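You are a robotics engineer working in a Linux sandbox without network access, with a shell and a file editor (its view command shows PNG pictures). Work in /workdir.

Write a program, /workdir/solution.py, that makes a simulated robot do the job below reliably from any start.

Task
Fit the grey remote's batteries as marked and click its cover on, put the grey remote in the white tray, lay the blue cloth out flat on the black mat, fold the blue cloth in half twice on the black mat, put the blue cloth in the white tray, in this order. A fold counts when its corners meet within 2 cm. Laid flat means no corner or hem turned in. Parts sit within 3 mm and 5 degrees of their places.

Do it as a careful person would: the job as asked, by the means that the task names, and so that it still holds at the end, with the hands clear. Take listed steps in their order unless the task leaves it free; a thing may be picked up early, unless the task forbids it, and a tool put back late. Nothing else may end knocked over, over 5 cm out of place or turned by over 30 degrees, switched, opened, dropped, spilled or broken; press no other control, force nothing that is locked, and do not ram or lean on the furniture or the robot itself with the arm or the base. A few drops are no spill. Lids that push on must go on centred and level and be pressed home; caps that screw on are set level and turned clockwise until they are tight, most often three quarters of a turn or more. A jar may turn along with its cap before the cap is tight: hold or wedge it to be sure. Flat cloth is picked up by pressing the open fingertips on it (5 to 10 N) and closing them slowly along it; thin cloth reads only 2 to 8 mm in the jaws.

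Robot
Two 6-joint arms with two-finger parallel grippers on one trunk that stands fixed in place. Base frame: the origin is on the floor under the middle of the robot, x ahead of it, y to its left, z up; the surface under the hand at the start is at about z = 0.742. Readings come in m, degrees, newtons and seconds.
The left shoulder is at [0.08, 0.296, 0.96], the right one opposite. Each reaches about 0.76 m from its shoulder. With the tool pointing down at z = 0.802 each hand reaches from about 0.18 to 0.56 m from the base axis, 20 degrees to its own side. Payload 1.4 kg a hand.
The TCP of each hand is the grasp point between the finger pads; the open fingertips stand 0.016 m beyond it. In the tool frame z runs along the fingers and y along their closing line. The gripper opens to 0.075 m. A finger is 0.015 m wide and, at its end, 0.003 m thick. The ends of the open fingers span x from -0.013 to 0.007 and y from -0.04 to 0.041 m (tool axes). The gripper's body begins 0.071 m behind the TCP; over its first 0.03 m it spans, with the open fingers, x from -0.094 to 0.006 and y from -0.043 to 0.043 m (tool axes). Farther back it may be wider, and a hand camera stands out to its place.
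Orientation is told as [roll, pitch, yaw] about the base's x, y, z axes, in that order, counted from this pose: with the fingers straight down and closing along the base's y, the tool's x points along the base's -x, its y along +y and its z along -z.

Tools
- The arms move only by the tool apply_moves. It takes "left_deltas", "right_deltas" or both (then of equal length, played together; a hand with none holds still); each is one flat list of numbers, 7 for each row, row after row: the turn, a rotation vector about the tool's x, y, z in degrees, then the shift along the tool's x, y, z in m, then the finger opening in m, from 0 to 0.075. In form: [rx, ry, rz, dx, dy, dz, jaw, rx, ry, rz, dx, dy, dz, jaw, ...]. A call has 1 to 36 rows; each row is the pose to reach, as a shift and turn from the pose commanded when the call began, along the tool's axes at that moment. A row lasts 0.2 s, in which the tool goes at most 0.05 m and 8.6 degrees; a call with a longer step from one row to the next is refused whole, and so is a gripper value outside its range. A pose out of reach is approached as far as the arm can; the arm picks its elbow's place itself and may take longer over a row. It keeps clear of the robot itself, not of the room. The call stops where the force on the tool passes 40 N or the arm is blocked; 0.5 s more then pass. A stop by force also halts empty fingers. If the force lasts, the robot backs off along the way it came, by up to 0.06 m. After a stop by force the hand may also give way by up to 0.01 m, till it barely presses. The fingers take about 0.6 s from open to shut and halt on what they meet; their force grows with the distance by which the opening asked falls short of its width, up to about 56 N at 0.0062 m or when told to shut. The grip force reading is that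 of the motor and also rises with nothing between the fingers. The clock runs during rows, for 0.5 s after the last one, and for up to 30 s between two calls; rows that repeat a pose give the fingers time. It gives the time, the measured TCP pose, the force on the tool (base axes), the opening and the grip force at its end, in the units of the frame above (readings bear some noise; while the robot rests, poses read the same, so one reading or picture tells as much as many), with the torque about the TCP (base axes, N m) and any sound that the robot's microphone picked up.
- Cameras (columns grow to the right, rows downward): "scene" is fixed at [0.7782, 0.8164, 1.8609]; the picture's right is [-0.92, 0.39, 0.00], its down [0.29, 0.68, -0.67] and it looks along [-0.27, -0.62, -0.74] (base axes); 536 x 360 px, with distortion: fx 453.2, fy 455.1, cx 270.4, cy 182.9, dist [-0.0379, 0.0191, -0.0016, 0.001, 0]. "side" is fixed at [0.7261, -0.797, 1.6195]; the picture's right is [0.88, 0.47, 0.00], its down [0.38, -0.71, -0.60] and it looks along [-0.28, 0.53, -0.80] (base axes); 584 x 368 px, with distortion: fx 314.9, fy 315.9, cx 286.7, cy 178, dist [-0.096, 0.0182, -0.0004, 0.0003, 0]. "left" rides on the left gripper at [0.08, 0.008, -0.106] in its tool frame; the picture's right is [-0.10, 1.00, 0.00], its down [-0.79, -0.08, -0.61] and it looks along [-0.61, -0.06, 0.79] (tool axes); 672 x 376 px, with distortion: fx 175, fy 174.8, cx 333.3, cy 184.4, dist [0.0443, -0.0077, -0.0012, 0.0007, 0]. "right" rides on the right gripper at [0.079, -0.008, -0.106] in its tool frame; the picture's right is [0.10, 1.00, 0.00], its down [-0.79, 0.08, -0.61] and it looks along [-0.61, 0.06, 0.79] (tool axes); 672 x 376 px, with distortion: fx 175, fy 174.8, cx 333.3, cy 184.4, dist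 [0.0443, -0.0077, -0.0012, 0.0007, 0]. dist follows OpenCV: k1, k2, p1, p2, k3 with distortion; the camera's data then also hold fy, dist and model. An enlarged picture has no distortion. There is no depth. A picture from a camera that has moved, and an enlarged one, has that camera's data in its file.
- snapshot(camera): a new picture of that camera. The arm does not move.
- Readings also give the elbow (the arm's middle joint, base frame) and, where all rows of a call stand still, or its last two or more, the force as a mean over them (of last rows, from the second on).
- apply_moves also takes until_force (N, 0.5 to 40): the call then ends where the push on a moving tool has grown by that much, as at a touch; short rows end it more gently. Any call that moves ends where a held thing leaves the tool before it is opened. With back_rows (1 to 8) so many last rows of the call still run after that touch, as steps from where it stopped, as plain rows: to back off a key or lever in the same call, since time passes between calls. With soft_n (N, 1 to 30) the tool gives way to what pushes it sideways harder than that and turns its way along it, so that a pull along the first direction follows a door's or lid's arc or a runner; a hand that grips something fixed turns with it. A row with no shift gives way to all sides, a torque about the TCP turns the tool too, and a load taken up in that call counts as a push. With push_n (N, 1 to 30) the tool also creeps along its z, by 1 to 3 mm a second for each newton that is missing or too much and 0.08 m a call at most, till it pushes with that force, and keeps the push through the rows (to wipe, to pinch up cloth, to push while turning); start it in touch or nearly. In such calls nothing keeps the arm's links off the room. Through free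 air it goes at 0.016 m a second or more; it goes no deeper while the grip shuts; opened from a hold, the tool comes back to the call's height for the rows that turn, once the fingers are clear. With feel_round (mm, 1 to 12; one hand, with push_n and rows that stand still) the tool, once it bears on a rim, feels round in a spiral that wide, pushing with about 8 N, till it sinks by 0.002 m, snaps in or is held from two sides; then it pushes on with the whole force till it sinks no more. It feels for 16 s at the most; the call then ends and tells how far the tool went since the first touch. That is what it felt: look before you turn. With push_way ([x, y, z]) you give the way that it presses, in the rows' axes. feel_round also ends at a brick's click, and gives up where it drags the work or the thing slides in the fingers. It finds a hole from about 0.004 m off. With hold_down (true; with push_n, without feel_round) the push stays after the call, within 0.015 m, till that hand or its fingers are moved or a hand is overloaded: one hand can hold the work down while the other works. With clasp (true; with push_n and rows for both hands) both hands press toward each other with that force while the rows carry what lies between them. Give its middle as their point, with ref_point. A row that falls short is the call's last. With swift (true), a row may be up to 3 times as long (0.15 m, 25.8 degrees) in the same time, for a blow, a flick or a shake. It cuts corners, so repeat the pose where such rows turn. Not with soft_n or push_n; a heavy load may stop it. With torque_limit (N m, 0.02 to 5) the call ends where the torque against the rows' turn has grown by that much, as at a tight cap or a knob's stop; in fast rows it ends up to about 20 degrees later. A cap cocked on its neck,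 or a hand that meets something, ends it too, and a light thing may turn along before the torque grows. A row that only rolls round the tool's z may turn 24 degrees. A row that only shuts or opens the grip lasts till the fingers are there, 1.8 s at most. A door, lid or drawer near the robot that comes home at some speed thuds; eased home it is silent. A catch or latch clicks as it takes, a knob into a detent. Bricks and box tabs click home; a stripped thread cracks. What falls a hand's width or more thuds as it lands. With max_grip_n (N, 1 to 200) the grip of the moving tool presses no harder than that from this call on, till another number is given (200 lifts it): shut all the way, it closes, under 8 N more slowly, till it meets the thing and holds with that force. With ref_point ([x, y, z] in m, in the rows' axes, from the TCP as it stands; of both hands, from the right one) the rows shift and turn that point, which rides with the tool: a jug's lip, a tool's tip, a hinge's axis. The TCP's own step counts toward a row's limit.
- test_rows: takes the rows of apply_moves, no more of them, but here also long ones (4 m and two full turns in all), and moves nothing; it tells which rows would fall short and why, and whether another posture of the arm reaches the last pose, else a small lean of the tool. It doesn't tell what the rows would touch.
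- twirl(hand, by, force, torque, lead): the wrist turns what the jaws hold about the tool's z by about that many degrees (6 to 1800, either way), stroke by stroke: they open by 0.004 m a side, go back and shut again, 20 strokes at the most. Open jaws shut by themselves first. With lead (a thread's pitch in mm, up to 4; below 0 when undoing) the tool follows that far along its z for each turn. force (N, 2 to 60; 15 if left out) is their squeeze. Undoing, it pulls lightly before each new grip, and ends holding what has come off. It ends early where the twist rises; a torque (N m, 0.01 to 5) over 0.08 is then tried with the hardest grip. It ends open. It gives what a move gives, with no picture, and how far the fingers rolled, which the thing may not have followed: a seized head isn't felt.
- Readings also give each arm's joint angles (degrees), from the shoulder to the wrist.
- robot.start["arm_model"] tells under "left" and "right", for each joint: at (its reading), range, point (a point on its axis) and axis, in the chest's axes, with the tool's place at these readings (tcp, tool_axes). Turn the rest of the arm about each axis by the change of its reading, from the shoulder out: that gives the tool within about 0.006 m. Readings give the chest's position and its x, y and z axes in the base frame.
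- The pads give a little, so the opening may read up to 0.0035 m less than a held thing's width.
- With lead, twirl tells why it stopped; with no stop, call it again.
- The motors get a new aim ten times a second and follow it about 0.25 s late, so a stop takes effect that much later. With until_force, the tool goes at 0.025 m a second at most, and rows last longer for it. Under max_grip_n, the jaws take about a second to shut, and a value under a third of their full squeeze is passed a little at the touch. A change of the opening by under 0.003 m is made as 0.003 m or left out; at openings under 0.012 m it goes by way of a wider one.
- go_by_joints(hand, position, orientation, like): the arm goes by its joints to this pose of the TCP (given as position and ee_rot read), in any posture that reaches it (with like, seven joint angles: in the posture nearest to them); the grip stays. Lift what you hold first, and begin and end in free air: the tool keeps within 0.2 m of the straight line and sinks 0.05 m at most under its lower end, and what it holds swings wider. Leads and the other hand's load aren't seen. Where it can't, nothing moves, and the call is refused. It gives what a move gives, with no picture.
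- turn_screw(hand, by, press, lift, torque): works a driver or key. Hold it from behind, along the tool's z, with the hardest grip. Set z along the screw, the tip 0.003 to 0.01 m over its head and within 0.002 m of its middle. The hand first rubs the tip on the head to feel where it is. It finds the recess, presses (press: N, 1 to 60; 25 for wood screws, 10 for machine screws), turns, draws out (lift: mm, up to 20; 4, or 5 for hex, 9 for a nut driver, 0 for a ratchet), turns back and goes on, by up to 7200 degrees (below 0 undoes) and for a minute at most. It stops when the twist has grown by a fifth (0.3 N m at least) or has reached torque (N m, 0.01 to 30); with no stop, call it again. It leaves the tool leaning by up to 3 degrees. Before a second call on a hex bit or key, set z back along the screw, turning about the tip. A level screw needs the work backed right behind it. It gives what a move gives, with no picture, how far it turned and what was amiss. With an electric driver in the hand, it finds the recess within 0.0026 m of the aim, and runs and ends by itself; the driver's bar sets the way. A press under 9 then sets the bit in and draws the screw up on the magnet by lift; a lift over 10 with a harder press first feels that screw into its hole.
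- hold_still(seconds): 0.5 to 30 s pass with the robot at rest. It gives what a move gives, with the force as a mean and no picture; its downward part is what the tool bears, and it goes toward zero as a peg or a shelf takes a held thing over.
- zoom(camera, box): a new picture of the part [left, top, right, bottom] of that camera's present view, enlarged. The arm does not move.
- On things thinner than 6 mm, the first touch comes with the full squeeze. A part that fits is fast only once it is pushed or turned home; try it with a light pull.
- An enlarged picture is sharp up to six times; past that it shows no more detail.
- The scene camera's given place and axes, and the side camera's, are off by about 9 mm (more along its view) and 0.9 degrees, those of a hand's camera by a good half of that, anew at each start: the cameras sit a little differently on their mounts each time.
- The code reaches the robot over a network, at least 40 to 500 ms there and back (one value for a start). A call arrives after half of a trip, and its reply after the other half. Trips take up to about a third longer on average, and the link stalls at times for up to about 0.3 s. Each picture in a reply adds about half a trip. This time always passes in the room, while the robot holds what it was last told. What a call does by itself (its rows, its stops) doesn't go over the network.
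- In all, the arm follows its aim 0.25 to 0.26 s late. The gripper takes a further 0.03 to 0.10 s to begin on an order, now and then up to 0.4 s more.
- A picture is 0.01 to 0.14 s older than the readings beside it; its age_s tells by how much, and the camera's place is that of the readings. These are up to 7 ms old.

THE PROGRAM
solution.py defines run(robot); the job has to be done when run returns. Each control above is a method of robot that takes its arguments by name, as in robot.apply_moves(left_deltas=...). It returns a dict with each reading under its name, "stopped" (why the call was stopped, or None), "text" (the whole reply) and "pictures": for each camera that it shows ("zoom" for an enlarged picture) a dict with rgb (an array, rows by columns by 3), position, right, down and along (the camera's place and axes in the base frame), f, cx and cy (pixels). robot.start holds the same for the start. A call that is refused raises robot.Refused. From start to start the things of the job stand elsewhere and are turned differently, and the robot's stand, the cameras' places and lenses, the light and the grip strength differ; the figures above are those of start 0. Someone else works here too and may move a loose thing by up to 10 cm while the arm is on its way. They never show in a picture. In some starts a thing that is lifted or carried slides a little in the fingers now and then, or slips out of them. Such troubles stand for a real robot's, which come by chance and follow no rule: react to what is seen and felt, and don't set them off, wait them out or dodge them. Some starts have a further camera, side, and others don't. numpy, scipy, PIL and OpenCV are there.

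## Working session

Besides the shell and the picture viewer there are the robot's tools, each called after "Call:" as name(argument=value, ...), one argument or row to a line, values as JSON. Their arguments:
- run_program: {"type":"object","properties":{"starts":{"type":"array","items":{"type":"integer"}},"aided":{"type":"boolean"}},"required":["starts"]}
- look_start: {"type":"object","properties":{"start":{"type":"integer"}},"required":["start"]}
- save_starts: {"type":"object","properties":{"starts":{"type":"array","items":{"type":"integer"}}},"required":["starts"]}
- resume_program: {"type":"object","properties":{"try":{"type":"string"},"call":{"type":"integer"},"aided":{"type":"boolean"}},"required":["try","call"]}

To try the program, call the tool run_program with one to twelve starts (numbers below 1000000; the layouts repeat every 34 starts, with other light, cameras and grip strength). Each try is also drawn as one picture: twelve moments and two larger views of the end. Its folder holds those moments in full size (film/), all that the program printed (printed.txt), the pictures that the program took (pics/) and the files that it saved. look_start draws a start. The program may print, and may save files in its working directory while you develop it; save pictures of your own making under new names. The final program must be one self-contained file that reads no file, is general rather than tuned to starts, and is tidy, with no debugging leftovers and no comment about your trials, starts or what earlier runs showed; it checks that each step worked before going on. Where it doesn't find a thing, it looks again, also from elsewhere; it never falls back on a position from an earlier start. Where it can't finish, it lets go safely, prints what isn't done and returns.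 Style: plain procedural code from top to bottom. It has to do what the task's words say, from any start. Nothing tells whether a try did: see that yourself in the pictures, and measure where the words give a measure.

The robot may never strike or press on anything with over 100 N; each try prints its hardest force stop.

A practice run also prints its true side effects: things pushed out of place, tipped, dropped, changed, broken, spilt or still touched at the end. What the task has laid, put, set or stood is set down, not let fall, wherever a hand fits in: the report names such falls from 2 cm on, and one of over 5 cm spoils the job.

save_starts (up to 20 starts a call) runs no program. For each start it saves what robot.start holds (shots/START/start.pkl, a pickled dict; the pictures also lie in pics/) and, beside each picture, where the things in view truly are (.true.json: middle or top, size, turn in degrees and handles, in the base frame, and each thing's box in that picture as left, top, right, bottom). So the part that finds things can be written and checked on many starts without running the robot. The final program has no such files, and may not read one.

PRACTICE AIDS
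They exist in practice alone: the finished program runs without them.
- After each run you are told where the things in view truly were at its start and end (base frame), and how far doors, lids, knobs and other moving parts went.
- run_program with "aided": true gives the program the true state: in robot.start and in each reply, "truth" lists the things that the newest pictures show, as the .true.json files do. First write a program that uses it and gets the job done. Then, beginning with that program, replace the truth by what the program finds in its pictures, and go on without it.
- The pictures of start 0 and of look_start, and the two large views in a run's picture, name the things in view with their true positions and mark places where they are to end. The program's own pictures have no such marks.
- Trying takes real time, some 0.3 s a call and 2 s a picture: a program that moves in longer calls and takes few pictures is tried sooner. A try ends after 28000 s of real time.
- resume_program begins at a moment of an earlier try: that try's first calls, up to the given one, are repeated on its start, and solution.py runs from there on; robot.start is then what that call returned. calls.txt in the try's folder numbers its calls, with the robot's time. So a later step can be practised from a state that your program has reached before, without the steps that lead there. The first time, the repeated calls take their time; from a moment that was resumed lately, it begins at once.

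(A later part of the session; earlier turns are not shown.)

View /workdir/view/a.png

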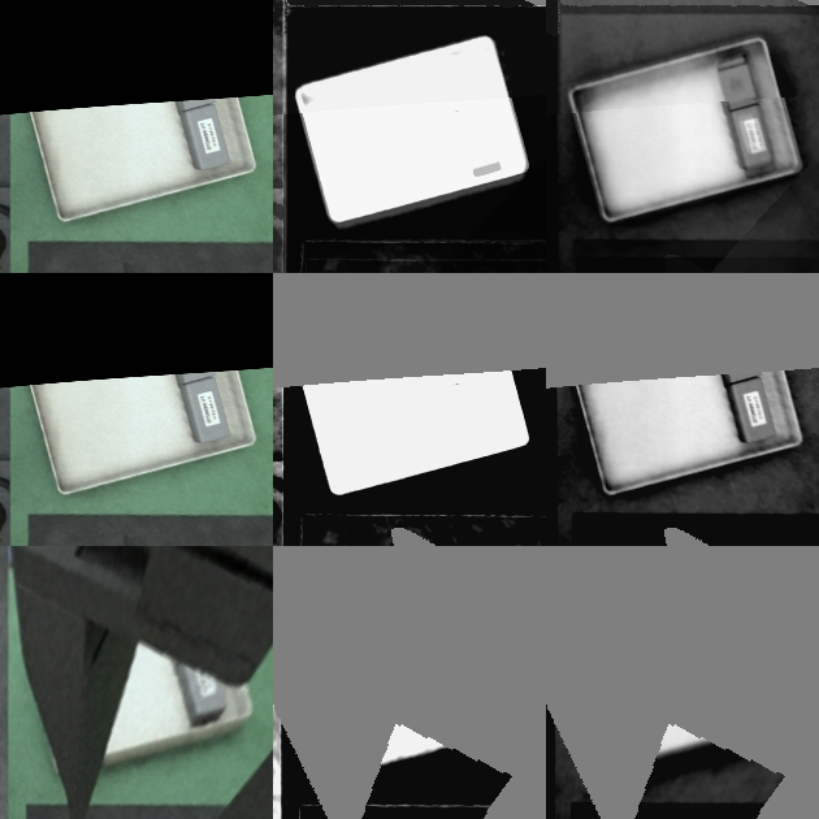

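```bash
cd /workdir && wc -l src/*.py dev/*.py && ls runs | tail -20
```

```text
   245 src/10_arm.py
   228 src/20_motion.py
   307 src/30_camera.py
   235 src/40_parts.py
   492 src/50_remote.py
   229 dev/c0.py
    16 dev/c1.py
    43 dev/cal1.py
    47 dev/cal2.py
    16 dev/cal3.py
    65 dev/dbg.py
    13 dev/e1.py
     9 dev/e10.py
    19 dev/e2.py
    18 dev/e3.py
    29 dev/e4.py
    19 dev/e5.py
    17 dev/e6.py
     8 dev/e7.py
    36 dev/e8.py
    13 dev/e9.py
     3 dev/fv.py
    18 dev/kin.py
   112 dev/lib0.py
    11 dev/m.py
    18 dev/mont.py
     7 dev/off.py
    13 dev/summ.py
    29 dev/t.py
    20 dev/t2.py
  2335 total
046_start0
046_start11
046_start12
046_start18
046_start27
046_start9
047_start1
047_start2
047_start3
047_start4
047_start5
047_start6
048_start10
048_start2
048_start5
048_start6
048_start7
048_start8
049_start7
050_start1
```

```bash
cd /workdir && cat src/10_arm.py src/20_motion.py
```

```text
"""Fit the remote's batteries and cover, then spread, fold and stow the cloth.

Poses are 4 x 4 matrices in the base frame, lengths are metres and angles degrees.
"""
from types import SimpleNamespace

import cv2
import numpy as np
from scipy.ndimage import map_coordinates
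from scipy.optimize import least_squares
from scipy.spatial.transform import Rotation

HANDS = ("left", "right")
SIDE = {"left": 1, "right": -1}
OTHER = {"left": "right", "right": "left"}
X, Y, Z = np.eye(3)

MAT_Z = 0.742
TABLE_Z = 0.740
MAT_SIZE = 0.42
TIP = 0.016  # the fingertips stand this far beyond the TCP
OPEN = 0.075

S = SimpleNamespace()  # what is known about the robot and the room during one run


class Failed(Exception):
    """A step cannot be done as planned."""


# ---------------------------------------------------------------- geometry

def unit(v):
    return np.asarray(v, float) / (np.linalg.norm(v, axis=-1, keepdims=True) + 1e-12)


def wrap(angle, period=360):
    return (angle + period / 2) % period - period / 2


def heading(v):
    return np.degrees(np.arctan2(v[1], v[0]))


def way(angle):
    return np.array([np.cos(np.radians(angle)), np.sin(np.radians(angle)), 0.0])


def at_height(point, z):
    return np.array([point[0], point[1], z])


def shift(*offset):
    pose = np.eye(4)
    pose[:3, 3] = np.ravel(offset)
    return pose


def turn(axis, angle):
    """Rotation about the x (0), y (1) or z (2) axis."""
    c, s = np.cos(np.radians(angle)), np.sin(np.radians(angle))
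    i, j = (axis + 1) % 3, (axis + 2) % 3
    pose = np.eye(4)
    pose[i, i], pose[i, j], pose[j, i], pose[j, j] = c, -s, s, c
    return pose


def twist(vector):
    pose = np.eye(4)
    pose[:3, :3] = cv2.Rodrigues(np.radians(np.asarray(vector, float)))[0]
    return pose


def twist_of(pose):
    return Rotation.from_matrix(pose[:3, :3]).as_rotvec(degrees=True)


def nudge(step):
    """Pose from three shifts in mm and a rotation vector in degrees."""
    return shift(np.asarray(step[:3]) / 1000) @ twist(step[3:6])


def inv(pose):
    return np.linalg.inv(pose)


def carry(pose, points):
    return np.asarray(points) @ pose[:3, :3].T + pose[:3, 3]


def place(pose):
    return pose[:3, 3].copy()


def yaw_of(pose):
    return heading(pose[:3, 0])


def moved_to(pose, point):
    return shift(point - place(pose)) @ pose


def between(a, b, part):
    turned = a @ twist(twist_of(inv(a) @ b) * part)
    return moved_to(turned, place(a) + (place(b) - place(a)) * part)


def tool(point, yaw=0.0, lean=0.0, towards=None):
    """Tool pose with the fingers down, their tips swung by `lean` in the direction `towards`."""
    axis = np.cross(way(yaw if towards is None else towards), Z)
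    return shift(point) @ twist(axis * lean) @ turn(2, yaw) @ turn(1, 180)


def by_tips(pose):
    """The TCP pose that puts the fingertips where `pose` is."""
    return pose @ shift(0, 0, -TIP)


# ---------------------------------------------------------------- kinematics

SHOULDER = {hand: np.array([0.06, 0.3 * SIDE[hand], 0.96]) for hand in HANDS}
UPPER_ARM, FOREARM, WRIST, HAND = 0.264, (-0.06, 0.245), 0.074, np.array([0.044, 0, 0.1663])
PLATFORM = np.array([[-0.1, -0.44, 0.805], [0.165, 0.44, 0.86]])  # the slab that carries the arms
JOINT_LOW = np.array([-148, -88, 18, -88, 2, -118.0])
JOINT_HIGH = np.array([173, 118, 175, 88, 178, 118.0])
LINK_MASS = (1.2, 0.9, 0.45, 0.4, 0.7)
FLEX = np.array([0, 0.04, 0, 0.33, 0.85, 0.15])  # degrees per N m of load
PLAY = np.array([0.14, 0.03, 0.02, 0.04, 0.07, 0.05])  # backlash between motor and link
STIFFNESS = np.array([80, 80, 80, 10, 10, 10.0])  # N m per radian
FRICTION = np.array([[-0.3, -0.75, -0.9, -0.6, -0.45, -0.5], [0.3, 0.22, 0.45, 0.6, 0.45, 0.5]])  # degrees of lag, down and up
LOAD_FRICTION = np.array([0, 0.11, 0, 0, 0, 0])  # and more per N m of load


def chain(hand, q):
    """Tool pose, and each joint's point and axis, at the joint angles q."""
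    side = SIDE[hand]
    a = shift(SHOULDER[hand]) @ turn(2, -side * q[0])
    b = a @ shift(0.02, 0, 0) @ turn(1, q[1])
    c = b @ shift(0, 0, UPPER_ARM) @ turn(1, q[2])
    d = c @ shift(FOREARM[0], 0, FOREARM[1]) @ turn(1, q[3])
    e = d @ shift(0, 0, WRIST) @ turn(0, -side * q[4])
    pose = e @ turn(1, q[5]) @ turn(0, side * 90) @ shift(HAND)
    points = np.array([link[:3, 3] for link in (a, b, c, d, e, e)])
    axes = np.array([-side * Z, b[:3, 1], b[:3, 1], b[:3, 1], -side * d[:3, 0], e[:3, 1]])
    return pose, points, axes


def forward(hand, q):
    return chain(hand, q)[0]


def inverse(hand, pose):
    """Joint angles for a tool pose, NaN where it is too far away."""
    side = SIDE[hand]
    wrist = carry(pose, -HAND) - SHOULDER[hand]
    azimuth = heading(wrist)
    local = turn(2, -azimuth) @ pose
    pitch = np.arctan2(local[0, 2], local[2, 2]) % (2 * np.pi)
    q5 = np.degrees(np.arccos(np.clip(-side * local[1, 2], -1, 1)))
    x = np.hypot(wrist[0], wrist[1]) - 0.02 - WRIST * np.sin(pitch)
    z = wrist[2] - WRIST * np.cos(pitch)
    lower = np.hypot(*FOREARM)
    cosine = (x * x + z * z - UPPER_ARM ** 2 - lower ** 2) / (2 * UPPER_ARM * lower)
    if abs(cosine) > 1:
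        return np.full(6, np.nan)
    bend = np.arccos(cosine)
    q2 = np.degrees(np.arctan2(x, z) - np.arctan2(lower * np.sin(bend), UPPER_ARM + lower * cosine))
    q3 = np.degrees(bend + np.arctan2(-FOREARM[0], FOREARM[1]))
    pitch = np.degrees(pitch)
    rest = (turn(1, pitch) @ turn(0, -side * q5)).T @ local @ turn(0, -side * 90)
    return np.array([-side * azimuth, q2, q3, pitch - q2 - q3, q5, np.degrees(np.arctan2(rest[0, 2], rest[0, 0]))])


def weight_torque(hand, q):
    pose, points, axes = chain(hand, q)
    centres = [(points[1] + points[2]) / 2, (points[2] + points[3]) / 2, (points[3] + points[4]) / 2,
               points[4] + 0.015 * pose[:3, 2], points[4] + pose[:3, :3] @ [0.005, 0, 0.07]]
    torque = np.zeros(6)
    for link, (centre, mass) in enumerate(zip(centres, LINK_MASS)):
        arm = centre - points[:link + 2]
        torque[:link + 2] += 9.81 * mass * (axes[:link + 2, 1] * arm[:, 0] - axes[:link + 2, 0] * arm[:, 1])
    return torque


def friction(hand, q, rising):
    """By how much each joint's command must lead it, while its angle is rising or falling."""
    more = LOAD_FRICTION * np.abs(weight_torque(hand, q))
    return np.where(rising, FRICTION[1] + more, FRICTION[0] - more)


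def footing(hand, errors):
    """How the arm's mount is truly displaced. errors: 6 joint offsets, 6 of the mount, 6 of the camera."""
    return shift(SHOULDER[hand]) @ nudge(errors[6:12]) @ shift(-SHOULDER[hand])


def true_pose(hand, q, errors=None):
    errors = S.errors[hand] if errors is None else errors
    return footing(hand, errors) @ forward(hand, q + errors[:6] + FLEX * weight_torque(hand, q))


def joints_for(hand, pose):
    """The joint readings at which the tool truly stands at `pose`."""
    errors = S.errors[hand]
    q = inverse(hand, inv(footing(hand, errors)) @ pose)
    return q - errors[:6] - FLEX * weight_torque(hand, q)


def room(hand, pose):
    """Degrees left to the nearest joint limit at a pose; negative if it is out of reach."""
    q = joints_for(hand, pose)
    return -99.0 if np.isnan(q).any() else float(min((q - JOINT_LOW).min(), (JOINT_HIGH - q).min()))


def box_corners(xs, ys, zs):
    return np.array([(x, y, z) for x in xs for y in ys for z in zs], float)


def balls(hand, q):
    """The hand and the links of an arm as balls: rows of centre and radius."""
    pose, points, _ = chain(hand, q)
    body = np.vstack([np.insert(box_corners((-0.078, -0.015), (-0.027, 0.027), (-0.081, -0.125)), 3, 0.021, 1),
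                      np.insert(box_corners((-0.052, 0), (-0.024, 0.024), [-0.032]), 3, 0.014, 1),
                      [(0.09, 0, -0.125, 0.02), (0.05, 0, -0.135, 0.014), (-0.044, 0, -0.166, 0.045)]])
    joints = np.vstack([points[0] - 0.08 * Z, points[1:5]])
    links = np.vstack([np.linspace(a, b, count) for a, b, count in zip(joints, joints[1:], (3, 7, 7, 2))])
    return np.column_stack([carry(pose, body[:, :3]), body[:, 3]]), np.insert(links, 3, 0.04, 1)


def apart(a, b):
    return (np.linalg.norm(a[:, None, :3] - b[:, :3], axis=2) - a[:, 3:] - b[:, 3]).min()


def clearance(hand, pose):
    """How far the hand at a pose stays from the robot's platform, its own arm's foot and the table."""
    q, gaps = joints_for(hand, pose), []
    for body, links in (balls(hand, q), balls(hand, q + S.errors[hand][:6])):
        platform = np.linalg.norm(body[:, :3] - np.clip(body[:, :3], *PLATFORM), axis=1) - body[:, 3]
        gaps += [platform.min(), apart(body, links[:10]), (body[:, 2] - body[:, 3]).min() - MAT_Z]
    return min(gaps)


def reachable(hand, pose, margin=4):
    return room(hand, pose) > margin and clearance(hand, pose) > 0.006


# ---------------------------------------------------------------- motion

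def read_pose(hand):
    pose = shift(S.reading[hand + "_position"])
    pose[:3, :3] = Rotation.from_euler("xyz", S.reading[hand + "_ee_rot"], degrees=True).as_matrix()
    return pose @ turn(1, 180)


def note_joints(hand, pose):
    """Keep the motor angles, and the link angles that trail them by the backlash."""
    q = inverse(hand, pose)
    S.motor[hand] = np.delete(S.reading[hand + "_joint angles"], 2) if np.isnan(q).any() or q[2] < 22 else q
    S.link[hand] = np.clip(S.link.get(hand, S.motor[hand]), S.motor[hand] - PLAY, S.motor[hand] + PLAY)


def listen(reply):
    S.heard += [line for line in reply["text"].lower().splitlines() if line.startswith("heard")]
    return reply


def note(reply):
    S.reading = listen(reply)
    for hand in HANDS:
        note_joints(hand, read_pose(hand))
    return reply


def now(hand):
    return true_pose(hand, S.link[hand])


def aim(hand):
    return true_pose(hand, S.goal[hand])


def gap(hand):
    return S.reading[hand + "_finger_gap"]


def rest(seconds):
    note(S.robot.hold_still(seconds=seconds))


def line(hand, poses, step=0.03):
    """Joint angles along straight lines from the present aim through the poses."""
    path, start = [], aim(hand)
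    for pose in poses:
        count = int(np.ceil(max(np.linalg.norm(place(pose) - place(start)) / step,
                                np.linalg.norm(twist_of(inv(start) @ pose)) / 7, 1e-6)))
        path += [between(start, pose, k / count) for k in range(1, count + 1)]
        start = pose
    return track(hand, path)


def track(hand, poses):
    if min(room(hand, pose) for pose in poses) < 1:
        raise Failed(f"the {hand} hand cannot reach {np.round(place(poses[-1]), 3)}")
    return [joints_for(hand, pose) for pose in poses]


def with_friction(hand, path):
    """Commands that lead each joint by its friction, on the side to which it is going."""
    commands, last = [], S.link[hand]
    lead = np.clip(S.command[hand] - last, friction(hand, last, False), friction(hand, last, True))
    for q in path:
        going = np.abs(q - last) > 0.06
        lead = np.where(going, friction(hand, q, q > last), lead)
        last = np.where(going, q, last)
        commands.append(np.clip(last + lead, JOINT_LOW, JOINT_HIGH - 0.5))
    return commands


def play(commands, jaws=None, **options):
    """Send rows of joint commands, for one hand or both; False if the call was stopped."""
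    count = max(len(rows) for rows in commands.values())
    rows = {hand: [] for hand in commands}
    last = {hand: S.command[hand] for hand in commands}
    for k in range(count):
        goal = {hand: path[min(k, len(path) - 1)] for hand, path in commands.items()}
        steps = [inv(forward(hand, last[hand])) @ forward(hand, goal[hand]) for hand in commands]
        parts = int(max(max(np.linalg.norm(place(s)) / 0.045, np.linalg.norm(twist_of(s)) / 8) for s in steps)) + 1
        for hand in commands:
            jaw = (jaws or {}).get(hand, S.jaw[hand])
            jaw = jaw[min(k, len(jaw) - 1)] if np.ndim(jaw) else jaw
            rows[hand] += [(last[hand] + (goal[hand] - last[hand]) * n / parts, jaw) for n in range(1, parts + 1)]
        last = goal
    for first in range(0, len(rows[hand]), 36):
        deltas = {}
        for hand in commands:
            back = inv(forward(hand, S.command[hand]))
            steps = [(back @ forward(hand, q), jaw) for q, jaw in rows[hand][first:first + 36]]
            deltas[hand + "_deltas"] = [float(v) for step, jaw in steps for v in (*twist_of(step), *place(step), jaw)]
        reply = note(S.robot.apply_moves(**deltas, **options))
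        short = bool(reply["stopped"]) or "short" in reply["text"]
        for hand in commands:
            S.command[hand], S.jaw[hand] = rows[hand][first:first + 36][-1]
            if short or "push_n" in options:
                S.command[hand], S.goal[hand] = S.motor[hand].copy(), S.link[hand].copy()
                S.unsure.add(hand)
        if short:
            return False
    return True


def follow(paths, jaws=None, pause=0, **options):
    """Move along joint paths, then stand for `pause` rows."""
    commands = {hand: with_friction(hand, path) for hand, path in paths.items()}
    for hand, path in paths.items():
        S.goal[hand] = path[-1]
    return play({hand: rows + rows[-1:] * pause for hand, rows in commands.items()}, jaws, **options)


def go(hand, *poses, jaw=None, step=0.03, pause=0, **options):
    return follow({hand: line(hand, poses, step)}, None if jaw is None else {hand: jaw}, pause, **options)


def grip(hand, jaw, pause=0, **options):
    return play({hand: [S.command[hand]] * (1 + pause)}, {hand: jaw}, **options)


def bearing(hand, q, force):
    """The joint commands under which the soft arm, standing at q, presses its fingertips on with `force`."""
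    pose, points, axes = chain(hand, q)
    give = np.degrees(np.cross(axes, carry(pose, [0, 0, TIP]) - points) @ force / STIFFNESS)
    return q + give + friction(hand, q, give > 0) * np.minimum(np.abs(give), 1) * [1, 1, 1, 0, 0, 0]


def resync(hand):
    """After a stop or a push the commanded pose is not known; in free air, set it anew."""
    if hand in S.unsure:
        pose = forward(hand, S.command[hand])
        angles = Rotation.from_matrix((pose @ turn(1, 180))[:3, :3]).as_euler("xyz", degrees=True)
        try:
            note(S.robot.go_by_joints(hand=hand, position=place(pose).tolist(), orientation=angles.tolist()))
            S.unsure.discard(hand)
        except S.robot.Refused:
            pass


def swing(hand, pose):
    """Joint angles from the present aim to a pose, evenly in every joint."""
    start, end = S.goal[hand], track(hand, [pose])[0]
    count = int(max(np.linalg.norm(place(pose) - place(aim(hand))) / 0.04, np.abs(end - start).max() / 7.5)) + 1
    return [start + (end - start) * k / count for k in range(1, count + 1)]


def travel(hand, pose, jaw=None, pause=0):
    """Swing to a pose through free air."""
    resync(hand)
    if not follow({hand: swing(hand, pose)}, None if jaw is None else {hand: jaw}, pause):
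        raise Failed(f"the {hand} arm was stopped on its way")


def glide(hand, pose, jaw=None, pause=0, **options):
    """Like travel, but with the tool on a straight line, bent outward where the robot itself is in the way."""
    resync(hand)
    path, start = swing(hand, pose), place(aim(hand))
    for k, q in enumerate(path[:-1]):
        station = moved_to(true_pose(hand, q), start + (place(pose) - start) * (k + 1) / len(path))
        options_here = (shift(out, 0, out / 3) @ station for out in np.arange(0, 0.09, 0.015))
        path[k] = next((joints_for(hand, option) for option in options_here if reachable(hand, option, 1)), q)
    if not follow({hand: path}, None if jaw is None else {hand: jaw}, pause, **options):
        raise Failed(f"the {hand} hand was stopped on its way")


def fingertips(hand):
    return carry(aim(hand), [0, 0, TIP])


def rise(hand, height, jaw=None):
    """Lift the fingertips to at least this height, giving way toward the shoulder at the end of the reach."""
    start = aim(hand)
    up = max(height - fingertips(hand)[2], 0)
    inward = unit(at_height(SHOULDER[hand] - place(start), 0))
    for back in np.arange(0, 0.12, 0.01):
        pose = shift(up * Z + back * inward) @ start
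        if room(hand, pose) > 1.5:
            return go(hand, pose, jaw=jaw, step=0.025) if up else True
    return False


def press(hand, force):
    """Push down with this force where the fingertips now stand; 0 eases the push off."""
    S.goal[hand] = S.link[hand].copy()
    start, end = S.command[hand], bearing(hand, S.link[hand], -force * Z)
    return play({hand: [start + (end - start) * part for part in (0.25, 0.5, 0.75, 1, 1)]})


def settle(hand, pose, within=0.001, tries=6, height=0.0028):
    """Edge the tool to a nearby pose. The heavy joints move in jerks, so the wrist takes out the last millimetres."""
    for _ in range(tries):
        q, off = S.link[hand], place(pose) - place(now(hand))
        turned = twist_of(pose @ inv(now(hand)))
        if np.hypot(*off[:2]) < within and abs(off[2]) < height and np.linalg.norm(turned) < 1.5:
            return True
        if np.hypot(*off[:2]) > 0.004 or abs(off[2]) > height or np.linalg.norm(turned[:2]) > 1.5:
            step = track(hand, [pose])[0] - q
            step[np.abs(step) < [0.1, 0.25, 0.25, 0.15, 0.15, 0.3]] = 0
        else:
            tcp, points, axes = chain(hand, q)
            effect = np.column_stack([np.cross(axes, place(tcp) - points)[:, :2], axes[:, 2] * 0.03])[3:]
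            step = np.r_[0, 0, 0, np.degrees(np.linalg.solve(effect.T, [*off[:2], np.radians(turned[2]) * 0.03]))]
            step[np.abs(step) < [0, 0, 0, 0.08, 0.08, 0.3]] = 0
        sign, lag = np.sign(step), S.command[hand] - q
        lead = sign * np.maximum(sign * lag, 0.7 * np.abs(friction(hand, q, step > 0)))
        S.goal[hand] = q + step
        if not play({hand: [np.where(sign, q + 0.9 * step + lead, S.command[hand])] * 2}):
            return False
    return False


def begin(robot):
    S.__dict__.clear()
    S.robot, S.heard, S.unsure = robot, [], set(HANDS)
    S.motor, S.link, S.lens, S.mount, S.fixed, S.tint = {}, {}, {}, {}, {}, {}
    S.errors = {hand: ERROR_MEAN.copy() for hand in HANDS}
    note(robot.start)
    S.jaw = {hand: min(gap(hand), OPEN) for hand in HANDS}
    S.goal = {hand: S.link[hand].copy() for hand in HANDS}
    S.command = {hand: S.motor[hand].copy() for hand in HANDS}
    for name, picture in robot.start["pictures"].items():
        S.lens[name], S.tint[name] = lens_of(picture), np.ones(3, np.float32)
        if name in HANDS:
            S.mount[name] = inv(read_pose(name)) @ given_pose(picture)
        else:
            S.fixed[name] = given_pose(picture)
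```

```bash
cd /workdir && cat src/30_camera.py
```

```text
# ---------------------------------------------------------------- cameras

def lens_of(picture):
    matrix = np.array([[picture["f"], 0, picture["cx"]], [0, picture.get("fy") or picture["f"], picture["cy"]], [0, 0, 1]])
    distortion = np.zeros(5) if picture.get("dist") is None else np.array(picture["dist"], float)
    return SimpleNamespace(matrix=matrix, distortion=distortion, size=np.array(picture["rgb"].shape[1::-1]))


def given_pose(picture):
    u, _, v = np.linalg.svd(np.column_stack([picture["right"], picture["down"], picture["along"]]))
    pose = shift(picture["position"])
    pose[:3, :3] = u @ v
    return pose


def mount(hand, errors=None):
    """The camera's true pose in the tool frame."""
    errors = S.errors[hand] if errors is None else errors
    return shift(errors[12:15] / 1000) @ twist(errors[15:18]) @ S.mount[hand]


def camera(name):
    """A view without a picture: where a camera now stands, and its lens."""
    pose = now(name) @ mount(name) if name in HANDS else S.fixed[name]
    return SimpleNamespace(name=name, pose=pose, lens=S.lens[name])


def view_of(name, picture):
    if name in HANDS:
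        note_joints(name, given_pose(picture) @ inv(S.mount[name]))
    view = camera(name)
    view.rgb, view.lens = picture["rgb"], lens_of(picture)
    view.arms = {hand: (S.link[hand].copy(), gap(hand)) for hand in HANDS}
    return view


def look(name):
    return view_of(name, listen(S.robot.snapshot(camera=name))["pictures"][name])


def look_closely(name, points):
    """An enlarged picture that holds the given points, as far as the camera sees them."""
    view = camera(name)
    pixels = project(view, points)
    pixels = np.clip(pixels[np.isfinite(pixels[:, 0])], 0, view.lens.size)
    if not len(pixels):
        return look(name)
    low, high = pixels.min(0), pixels.max(0)
    half = view.lens.size / 2 * np.clip(((high - low + 2) / view.lens.size).max(), 1 / 6, 1)
    if half[0] > view.lens.size[0] / 2.4:
        return look(name)
    middle = np.clip((low + high) / 2, half, view.lens.size - half)
    box = [int(round(v)) for v in (*(middle - half), *(middle + half))]
    return view_of(name, listen(S.robot.zoom(camera=name, box=box))["pictures"]["zoom"])


def pixels_of(lens, local):
    """Pixels of points given in the camera's own axes; NaN far outside its field."""
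    depth = np.where(local[..., 2] > 0.35 * np.linalg.norm(local, axis=-1), local[..., 2], np.nan)
    x, y = local[..., 0] / depth, local[..., 1] / depth
    k1, k2, p1, p2, k3 = lens.distortion
    r2 = x * x + y * y
    scale = 1 + r2 * (k1 + r2 * (k2 + r2 * k3))
    x, y = x * scale + 2 * p1 * x * y + p2 * (r2 + 2 * x * x), y * scale + p1 * (r2 + 2 * y * y) + 2 * p2 * x * y
    return np.stack([lens.matrix[0, 0] * x + lens.matrix[0, 2], lens.matrix[1, 1] * y + lens.matrix[1, 2]], -1)


def project(view, points):
    return pixels_of(view.lens, carry(inv(view.pose), points))


def rays(view, pixels):
    flat = cv2.undistortPoints(np.asarray(pixels, float).reshape(-1, 1, 2), view.lens.matrix, view.lens.distortion)[:, 0]
    return unit(np.column_stack([flat, np.ones(len(flat))]) @ view.pose[:3, :3].T)


def on_plane(view, pixels, z):
    along = rays(view, pixels)
    return place(view.pose) + along * ((z - view.pose[2, 3]) / along[:, 2:])


def sample(image, pixels):
    """Image values at pixels; NaN outside the picture."""
    pixels = np.nan_to_num(pixels, nan=-9.0)
    return map_coordinates(image, [pixels[..., 1], pixels[..., 0]], order=1, cval=np.nan, output=np.float32)


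def gripper_hulls(opening):
    """Convex pieces, in the tool frame, that enclose the fingers and the gripper's body."""
    fingers = [np.vstack([box_corners((-0.009, 0.008), (side * (opening / 2 - 0.001), side * (opening / 2 + 0.005)), [TIP + 0.001]),
                          box_corners((-0.075, 0.01), (side * (opening / 2 - 0.002), side * (opening / 2 + 0.04)), [-0.06])])
               for side in (-1, 1)]
    return fingers + [box_corners((-0.096, 0.008), (-0.05, 0.05), (-0.05, -0.2))]


def cover_up(mask, view, hull):
    """Mark the pixels that a convex body hides."""
    mixed = hull[:, None, None] + (hull[None, :, None] - hull[:, None, None]) * np.linspace(0, 0.5, 7)[:, None]
    pixels = project(view, mixed.reshape(-1, 3))
    pixels = pixels[np.isfinite(pixels[:, 0])]
    if len(pixels) > 2:
        cv2.fillConvexPoly(mask, cv2.convexHull(np.round(pixels).astype(np.int32)), 1)


def hidden_by_robot(view):
    """Mask of the pixels that the grippers, the arms and their platform may hide."""
    mask = np.zeros(view.rgb.shape[:2], np.uint8)
    for hand, (q, opening) in view.arms.items():
        pose = true_pose(hand, q)
        hulls = [carry(pose, hull) for hull in gripper_hulls(opening)]
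        if hand != view.name:
            ball = box_corners(*[(-0.035, 0.035)] * 3)
            joints = chain(hand, q)[1]
            hulls += [np.vstack([ball + a, ball + b]) for a, b in zip(joints[:4], joints[1:5])]
            hulls.append(carry(pose, box_corners((0, 0.1), (-0.02, 0.02), (-0.09, -0.14))))
        else:
            hulls += [carry(footing(hand, S.errors[hand]), box_corners((0.05, 0.167), (y, y + 0.11), PLATFORM[:, 2]))
                      for y in np.arange(-0.44, 0.4, 0.11)]
        for hull in hulls:
            cover_up(mask, view, hull)
    return mask > 0


def shades(view, blur=0.8):
    """Brightness and colour shares of a picture, NaN where the robot hides the room."""
    rgb = cv2.GaussianBlur(view.rgb.astype(np.float32), (0, 0), blur) / S.tint[view.name] + 2
    rgb[hidden_by_robot(view)] = np.nan
    red, green, blue = np.moveaxis(rgb / rgb.sum(2, keepdims=True), 2, 0)
    greenness = green - (red + blue) / 2
    return SimpleNamespace(light=rgb.mean(2), green=greenness, blue=blue - red - 0.35 * greenness, red=red - green,
                           pale=rgb.min(2) / np.nanpercentile(rgb[::4, ::4, 1], 80))


def outline(size_x, size_y, count, margin=0.03):
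    """Points along the edges of a centred rectangle, and the outward direction at each."""
    along = np.linspace(margin - 0.5, 0.5 - margin, count)
    points, outward = [], []
    for direction in (X, Y, -X, -Y):
        points.append((direction / 2 + np.outer(along, np.cross(Z, direction))) * [size_x, size_y, 0])
        outward.append(np.tile(direction, (count, 1)))
    return np.vstack(points), np.vstack(outward)


def find_edges(image, middle, normal, reach, or_falls=False):
    """Where the image rises most steeply along each normal, within `reach` pixels, and by how much."""
    offsets = np.arange(-reach - 2, reach + 2.1, 0.5)
    profile = sample(image, middle[:, None] + offsets[:, None] * normal[:, None])
    slope = np.nan_to_num(profile[:, 4:] - profile[:, :-4])
    slope = np.abs(slope) if or_falls else slope
    best = slope.argmax(1)
    near = np.abs(np.arange(slope.shape[1]) - best[:, None]) < 5
    weight = np.clip(slope - 0.6 * slope.max(1, keepdims=True), 0, None) * near
    offset = (weight * offsets[2:-2]).sum(1) / (weight.sum(1) + 1e-9)
    usable = (best > 0) & (best < slope.shape[1] - 1) & np.isfinite(profile).all(1)
    return middle + offset[:, None] * normal, np.where(usable, slope.max(1), 0)


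def edge_misses(view, pose, points, found, normal):
    return np.nan_to_num(((project(view, carry(pose, points)) - found) * normal).sum(1))


# ---------------------------------------------------------------- calibration on the mat

ERROR_MEAN = np.r_[0, 0, 0.2, -1, 0, 0, -4, 0, -0.5, 0, -0.85, 0, np.zeros(6)]
ERROR_SPREAD = np.r_[0.4, 0.4, 0.4, 2.2, 2.2, 2.2, 20, 20, 4, 0.3, 0.4, 1, 4, 4, 4, 0.3, 0.3, 0.3]
MAT_EDGE, MAT_OUT = outline(MAT_SIZE, MAT_SIZE, 60)
MAT_EDGE[:, 2] = TABLE_Z - MAT_Z  # the outline that shows is the mat's foot


def mat_contrast(view, green, pose, band=0.014):
    """How well a mat at `pose` shows as a colourless square within the green top."""
    outer = sample(green, project(view, carry(pose, MAT_EDGE + band * MAT_OUT)))
    inner = sample(green, project(view, carry(pose, MAT_EDGE - band * MAT_OUT)))
    return np.nansum(np.clip(outer, 0, 0.07) - np.clip(inner, 0, 0.07))


def mat_edges(view, seen, pose, reach):
    image = seen.green if reach > 4 else np.log(seen.light)
    middle = project(view, carry(pose, MAT_EDGE))
    along = unit(project(view, carry(pose, MAT_EDGE + 0.001 * np.cross(Z, MAT_OUT))) - middle)
    normal = along[:, ::-1] * [-1, 1]
    found, strength = find_edges(image, middle, normal, reach)
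    good = (strength > 0) & (sample(seen.green, found + 3 * normal) > 0.045) & (np.abs(sample(seen.green, found - 3 * normal)) < 0.035)
    return MAT_EDGE[good], found[good], normal[good]


def learn_tint(view):
    """The mat is grey, so its colour in a picture is the camera's colour cast."""
    pixels = project(view, carry(S.mat, MAT_EDGE * 0.9))
    colour = np.array([np.nanmedian(sample(view.rgb[..., k], pixels)) for k in range(3)], np.float32)
    S.tint[view.name] = colour / colour.mean()


def pose_from_mat(view, reaches=(10, 5, 2.5, 2.5)):
    """The camera pose at which the mat's edges fit the picture, and how firmly they fix it; None if they don't."""
    seen, step = shades(view), np.zeros(6)
    trial = SimpleNamespace(lens=view.lens, pose=view.pose)

    def misses(step):
        trial.pose = view.pose @ nudge(step)
        return np.r_[edge_misses(trial, S.mat, *edges), step / [50, 50, 50, 10, 10, 10]]

    for reach in reaches:
        trial.pose = view.pose @ nudge(step)
        edges = mat_edges(trial, seen, S.mat, reach)
        if len(edges[0]) < 50:
            return None
        fit = least_squares(misses, step, loss="cauchy", f_scale=reach / 8)
        step = fit.x
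    if np.median(np.abs(fit.fun)) > 0.3:
        return None
    spread = np.linalg.inv(fit.jac.T @ fit.jac) * 0.3 ** 2 + np.diag([0.3, 0.3, 0.3, 0.06, 0.06, 0.06]) ** 2
    return view.pose @ nudge(step), np.linalg.cholesky(np.linalg.inv(spread)).T


def find_mat(views):
    """Search the table for the mat in the fixed cameras' pictures, then correct their poses by it."""
    cell = 0.005
    xs, ys = np.arange(0, 1.0, cell), np.arange(-0.7, 0.7, cell)
    grid = np.stack([*np.meshgrid(xs, ys), np.full((len(ys), len(xs)), MAT_Z)], -1)
    green = sum(np.nan_to_num(np.clip(sample(shades(view).green, project(view, grid)), 0, 0.07) - 0.035) for view in views)
    best = (-np.inf, None)
    for yaw in range(-45, 45, 3):
        kernel = np.zeros((131, 131), np.float32)
        for size, value in ((MAT_SIZE + 0.05, 1), (MAT_SIZE, -1), (MAT_SIZE - 0.05, -0.15)):
            corners = cv2.boxPoints(((65, 65), (size / cell, size / cell), yaw))
            cv2.fillConvexPoly(kernel, np.round(corners).astype(np.int32), value)
        _, score, _, (i, j) = cv2.minMaxLoc(cv2.filter2D(green, -1, kernel, borderType=cv2.BORDER_CONSTANT))
        if score > best[0]:
            best = (score, shift(xs[i], ys[j], MAT_Z) @ turn(2, yaw))
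    S.mat = best[1]
    for reach in (10, 5):
        edges = [(view, mat_edges(view, shades(view), S.mat, reach)) for view in views]
        fit = least_squares(lambda v: np.concatenate([v / 99] + [edge_misses(view, S.mat @ nudge([*v[:2], 0, 0, 0, v[2]]), *found)
                                                               for view, found in edges]), np.zeros(3), loss="soft_l1", f_scale=3)
        S.mat = S.mat @ nudge([*fit.x[:2], 0, 0, 0, fit.x[2]])
    fits = {view.name: pose_from_mat(view) for view in views}
    for view in views:
        learn_tint(view)
    S.fixed.update({name: fit[0] for name, fit in fits.items() if fit})
    return any(fits.values())


def park(hand, jaw=None):
    travel(hand, tool([0.27, 0.42 * SIDE[hand], 1.0], 10 * SIDE[hand], 10), jaw)


def calibration_poses(hand):
    """Poses of very unlike attitudes, each placed so that the hand's camera sees much of the mat."""
    side, edge = SIDE[hand], carry(S.mat, MAT_EDGE[::4])
    towards = heading(place(S.mat) - SHOULDER[hand])
    spots = box_corners(np.arange(0.3, 0.56, 0.06), side * np.arange(-0.12, 0.25, 0.06), (0.89, 0.94, 1.0))

    def edges_in_view(pose):
        trial = SimpleNamespace(lens=S.lens[hand], pose=pose @ mount(hand))
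        pixels = project(trial, edge) / trial.lens.size
        inside = (np.abs(pixels - 0.5) < 0.47).all(1) & ((pixels[:, 1] < 0.42) | (np.abs(pixels[:, 0] - 0.5) > 0.24))
        return np.sqrt(inside.reshape(4, -1).sum(1)).sum()

    for twisted, lean, sideways in ((0, 10, 0), (-45, 20, 15), (-90, -15, -15), (-40, -25, 0),
                                    (0, -20, -25), (45, -15, 20), (90, 0, -10), (20, 25, 0)):
        attitude = turn(2, towards + side * twisted) @ turn(0, side * sideways) @ tool([0, 0, 0], 0, lean)
        poses = [pose for pose in (shift(spot) @ attitude for spot in spots) if room(hand, pose) > 6]
        if poses:
            yield max(poses, key=edges_in_view)


def calibrate(hand):
    """Fit the arm's joint offsets and its mount and camera errors to several views of the mat."""
    sightings = []

    def misses(errors):
        parts = [(errors - ERROR_MEAN) / ERROR_SPREAD]
        for q, pose, weight in sightings:
            off = inv(pose) @ true_pose(hand, q, errors) @ mount(hand, errors)
            parts.append(weight @ np.r_[place(off) * 1000, twist_of(off)])
        return np.concatenate(parts)

    for pose in calibration_poses(hand):
        travel(hand, pose, pause=3)
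        view = look(hand)
        if not sightings:
            green, q, start = shades(view, 2).green, S.link[hand], view.pose
            guesses = [true_pose(hand, q + np.r_[0, 0, 0, offset]) @ mount(hand) for offset in box_corners(*[range(-6, 7, 2)] * 3)]
            view.pose = max(guesses, key=lambda guess: mat_contrast(SimpleNamespace(lens=view.lens, pose=guess), green, S.mat))
        fit = pose_from_mat(view)
        if fit:
            view.pose = fit[0]
            learn_tint(view)
            sightings.append((S.link[hand].copy(), *fit))
            S.errors[hand] = least_squares(misses, S.errors[hand], loss="soft_l1", f_scale=2, x_scale=ERROR_SPREAD, max_nfev=12).x
    DBG('calib', hand, len(sightings), np.round(S.errors[hand], 2), np.round(np.abs(misses(S.errors[hand])[18:]).reshape(-1, 6).max(1), 1))
    if len(sightings) < 3:
        raise Failed(f"the {hand} camera could not be calibrated on the mat")


def get_bearings():
    for hand in HANDS:
        resync(hand)
    follow({hand: swing(hand, tool([0.27, 0.42 * SIDE[hand], 1.0], 10 * SIDE[hand], 10)) for hand in HANDS}, pause=2)
    if not find_mat([look(name) for name in S.fixed]):
        raise Failed("the black mat was not found")
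    for hand in ("right", "left"):
        calibrate(hand)
        park(hand)
```

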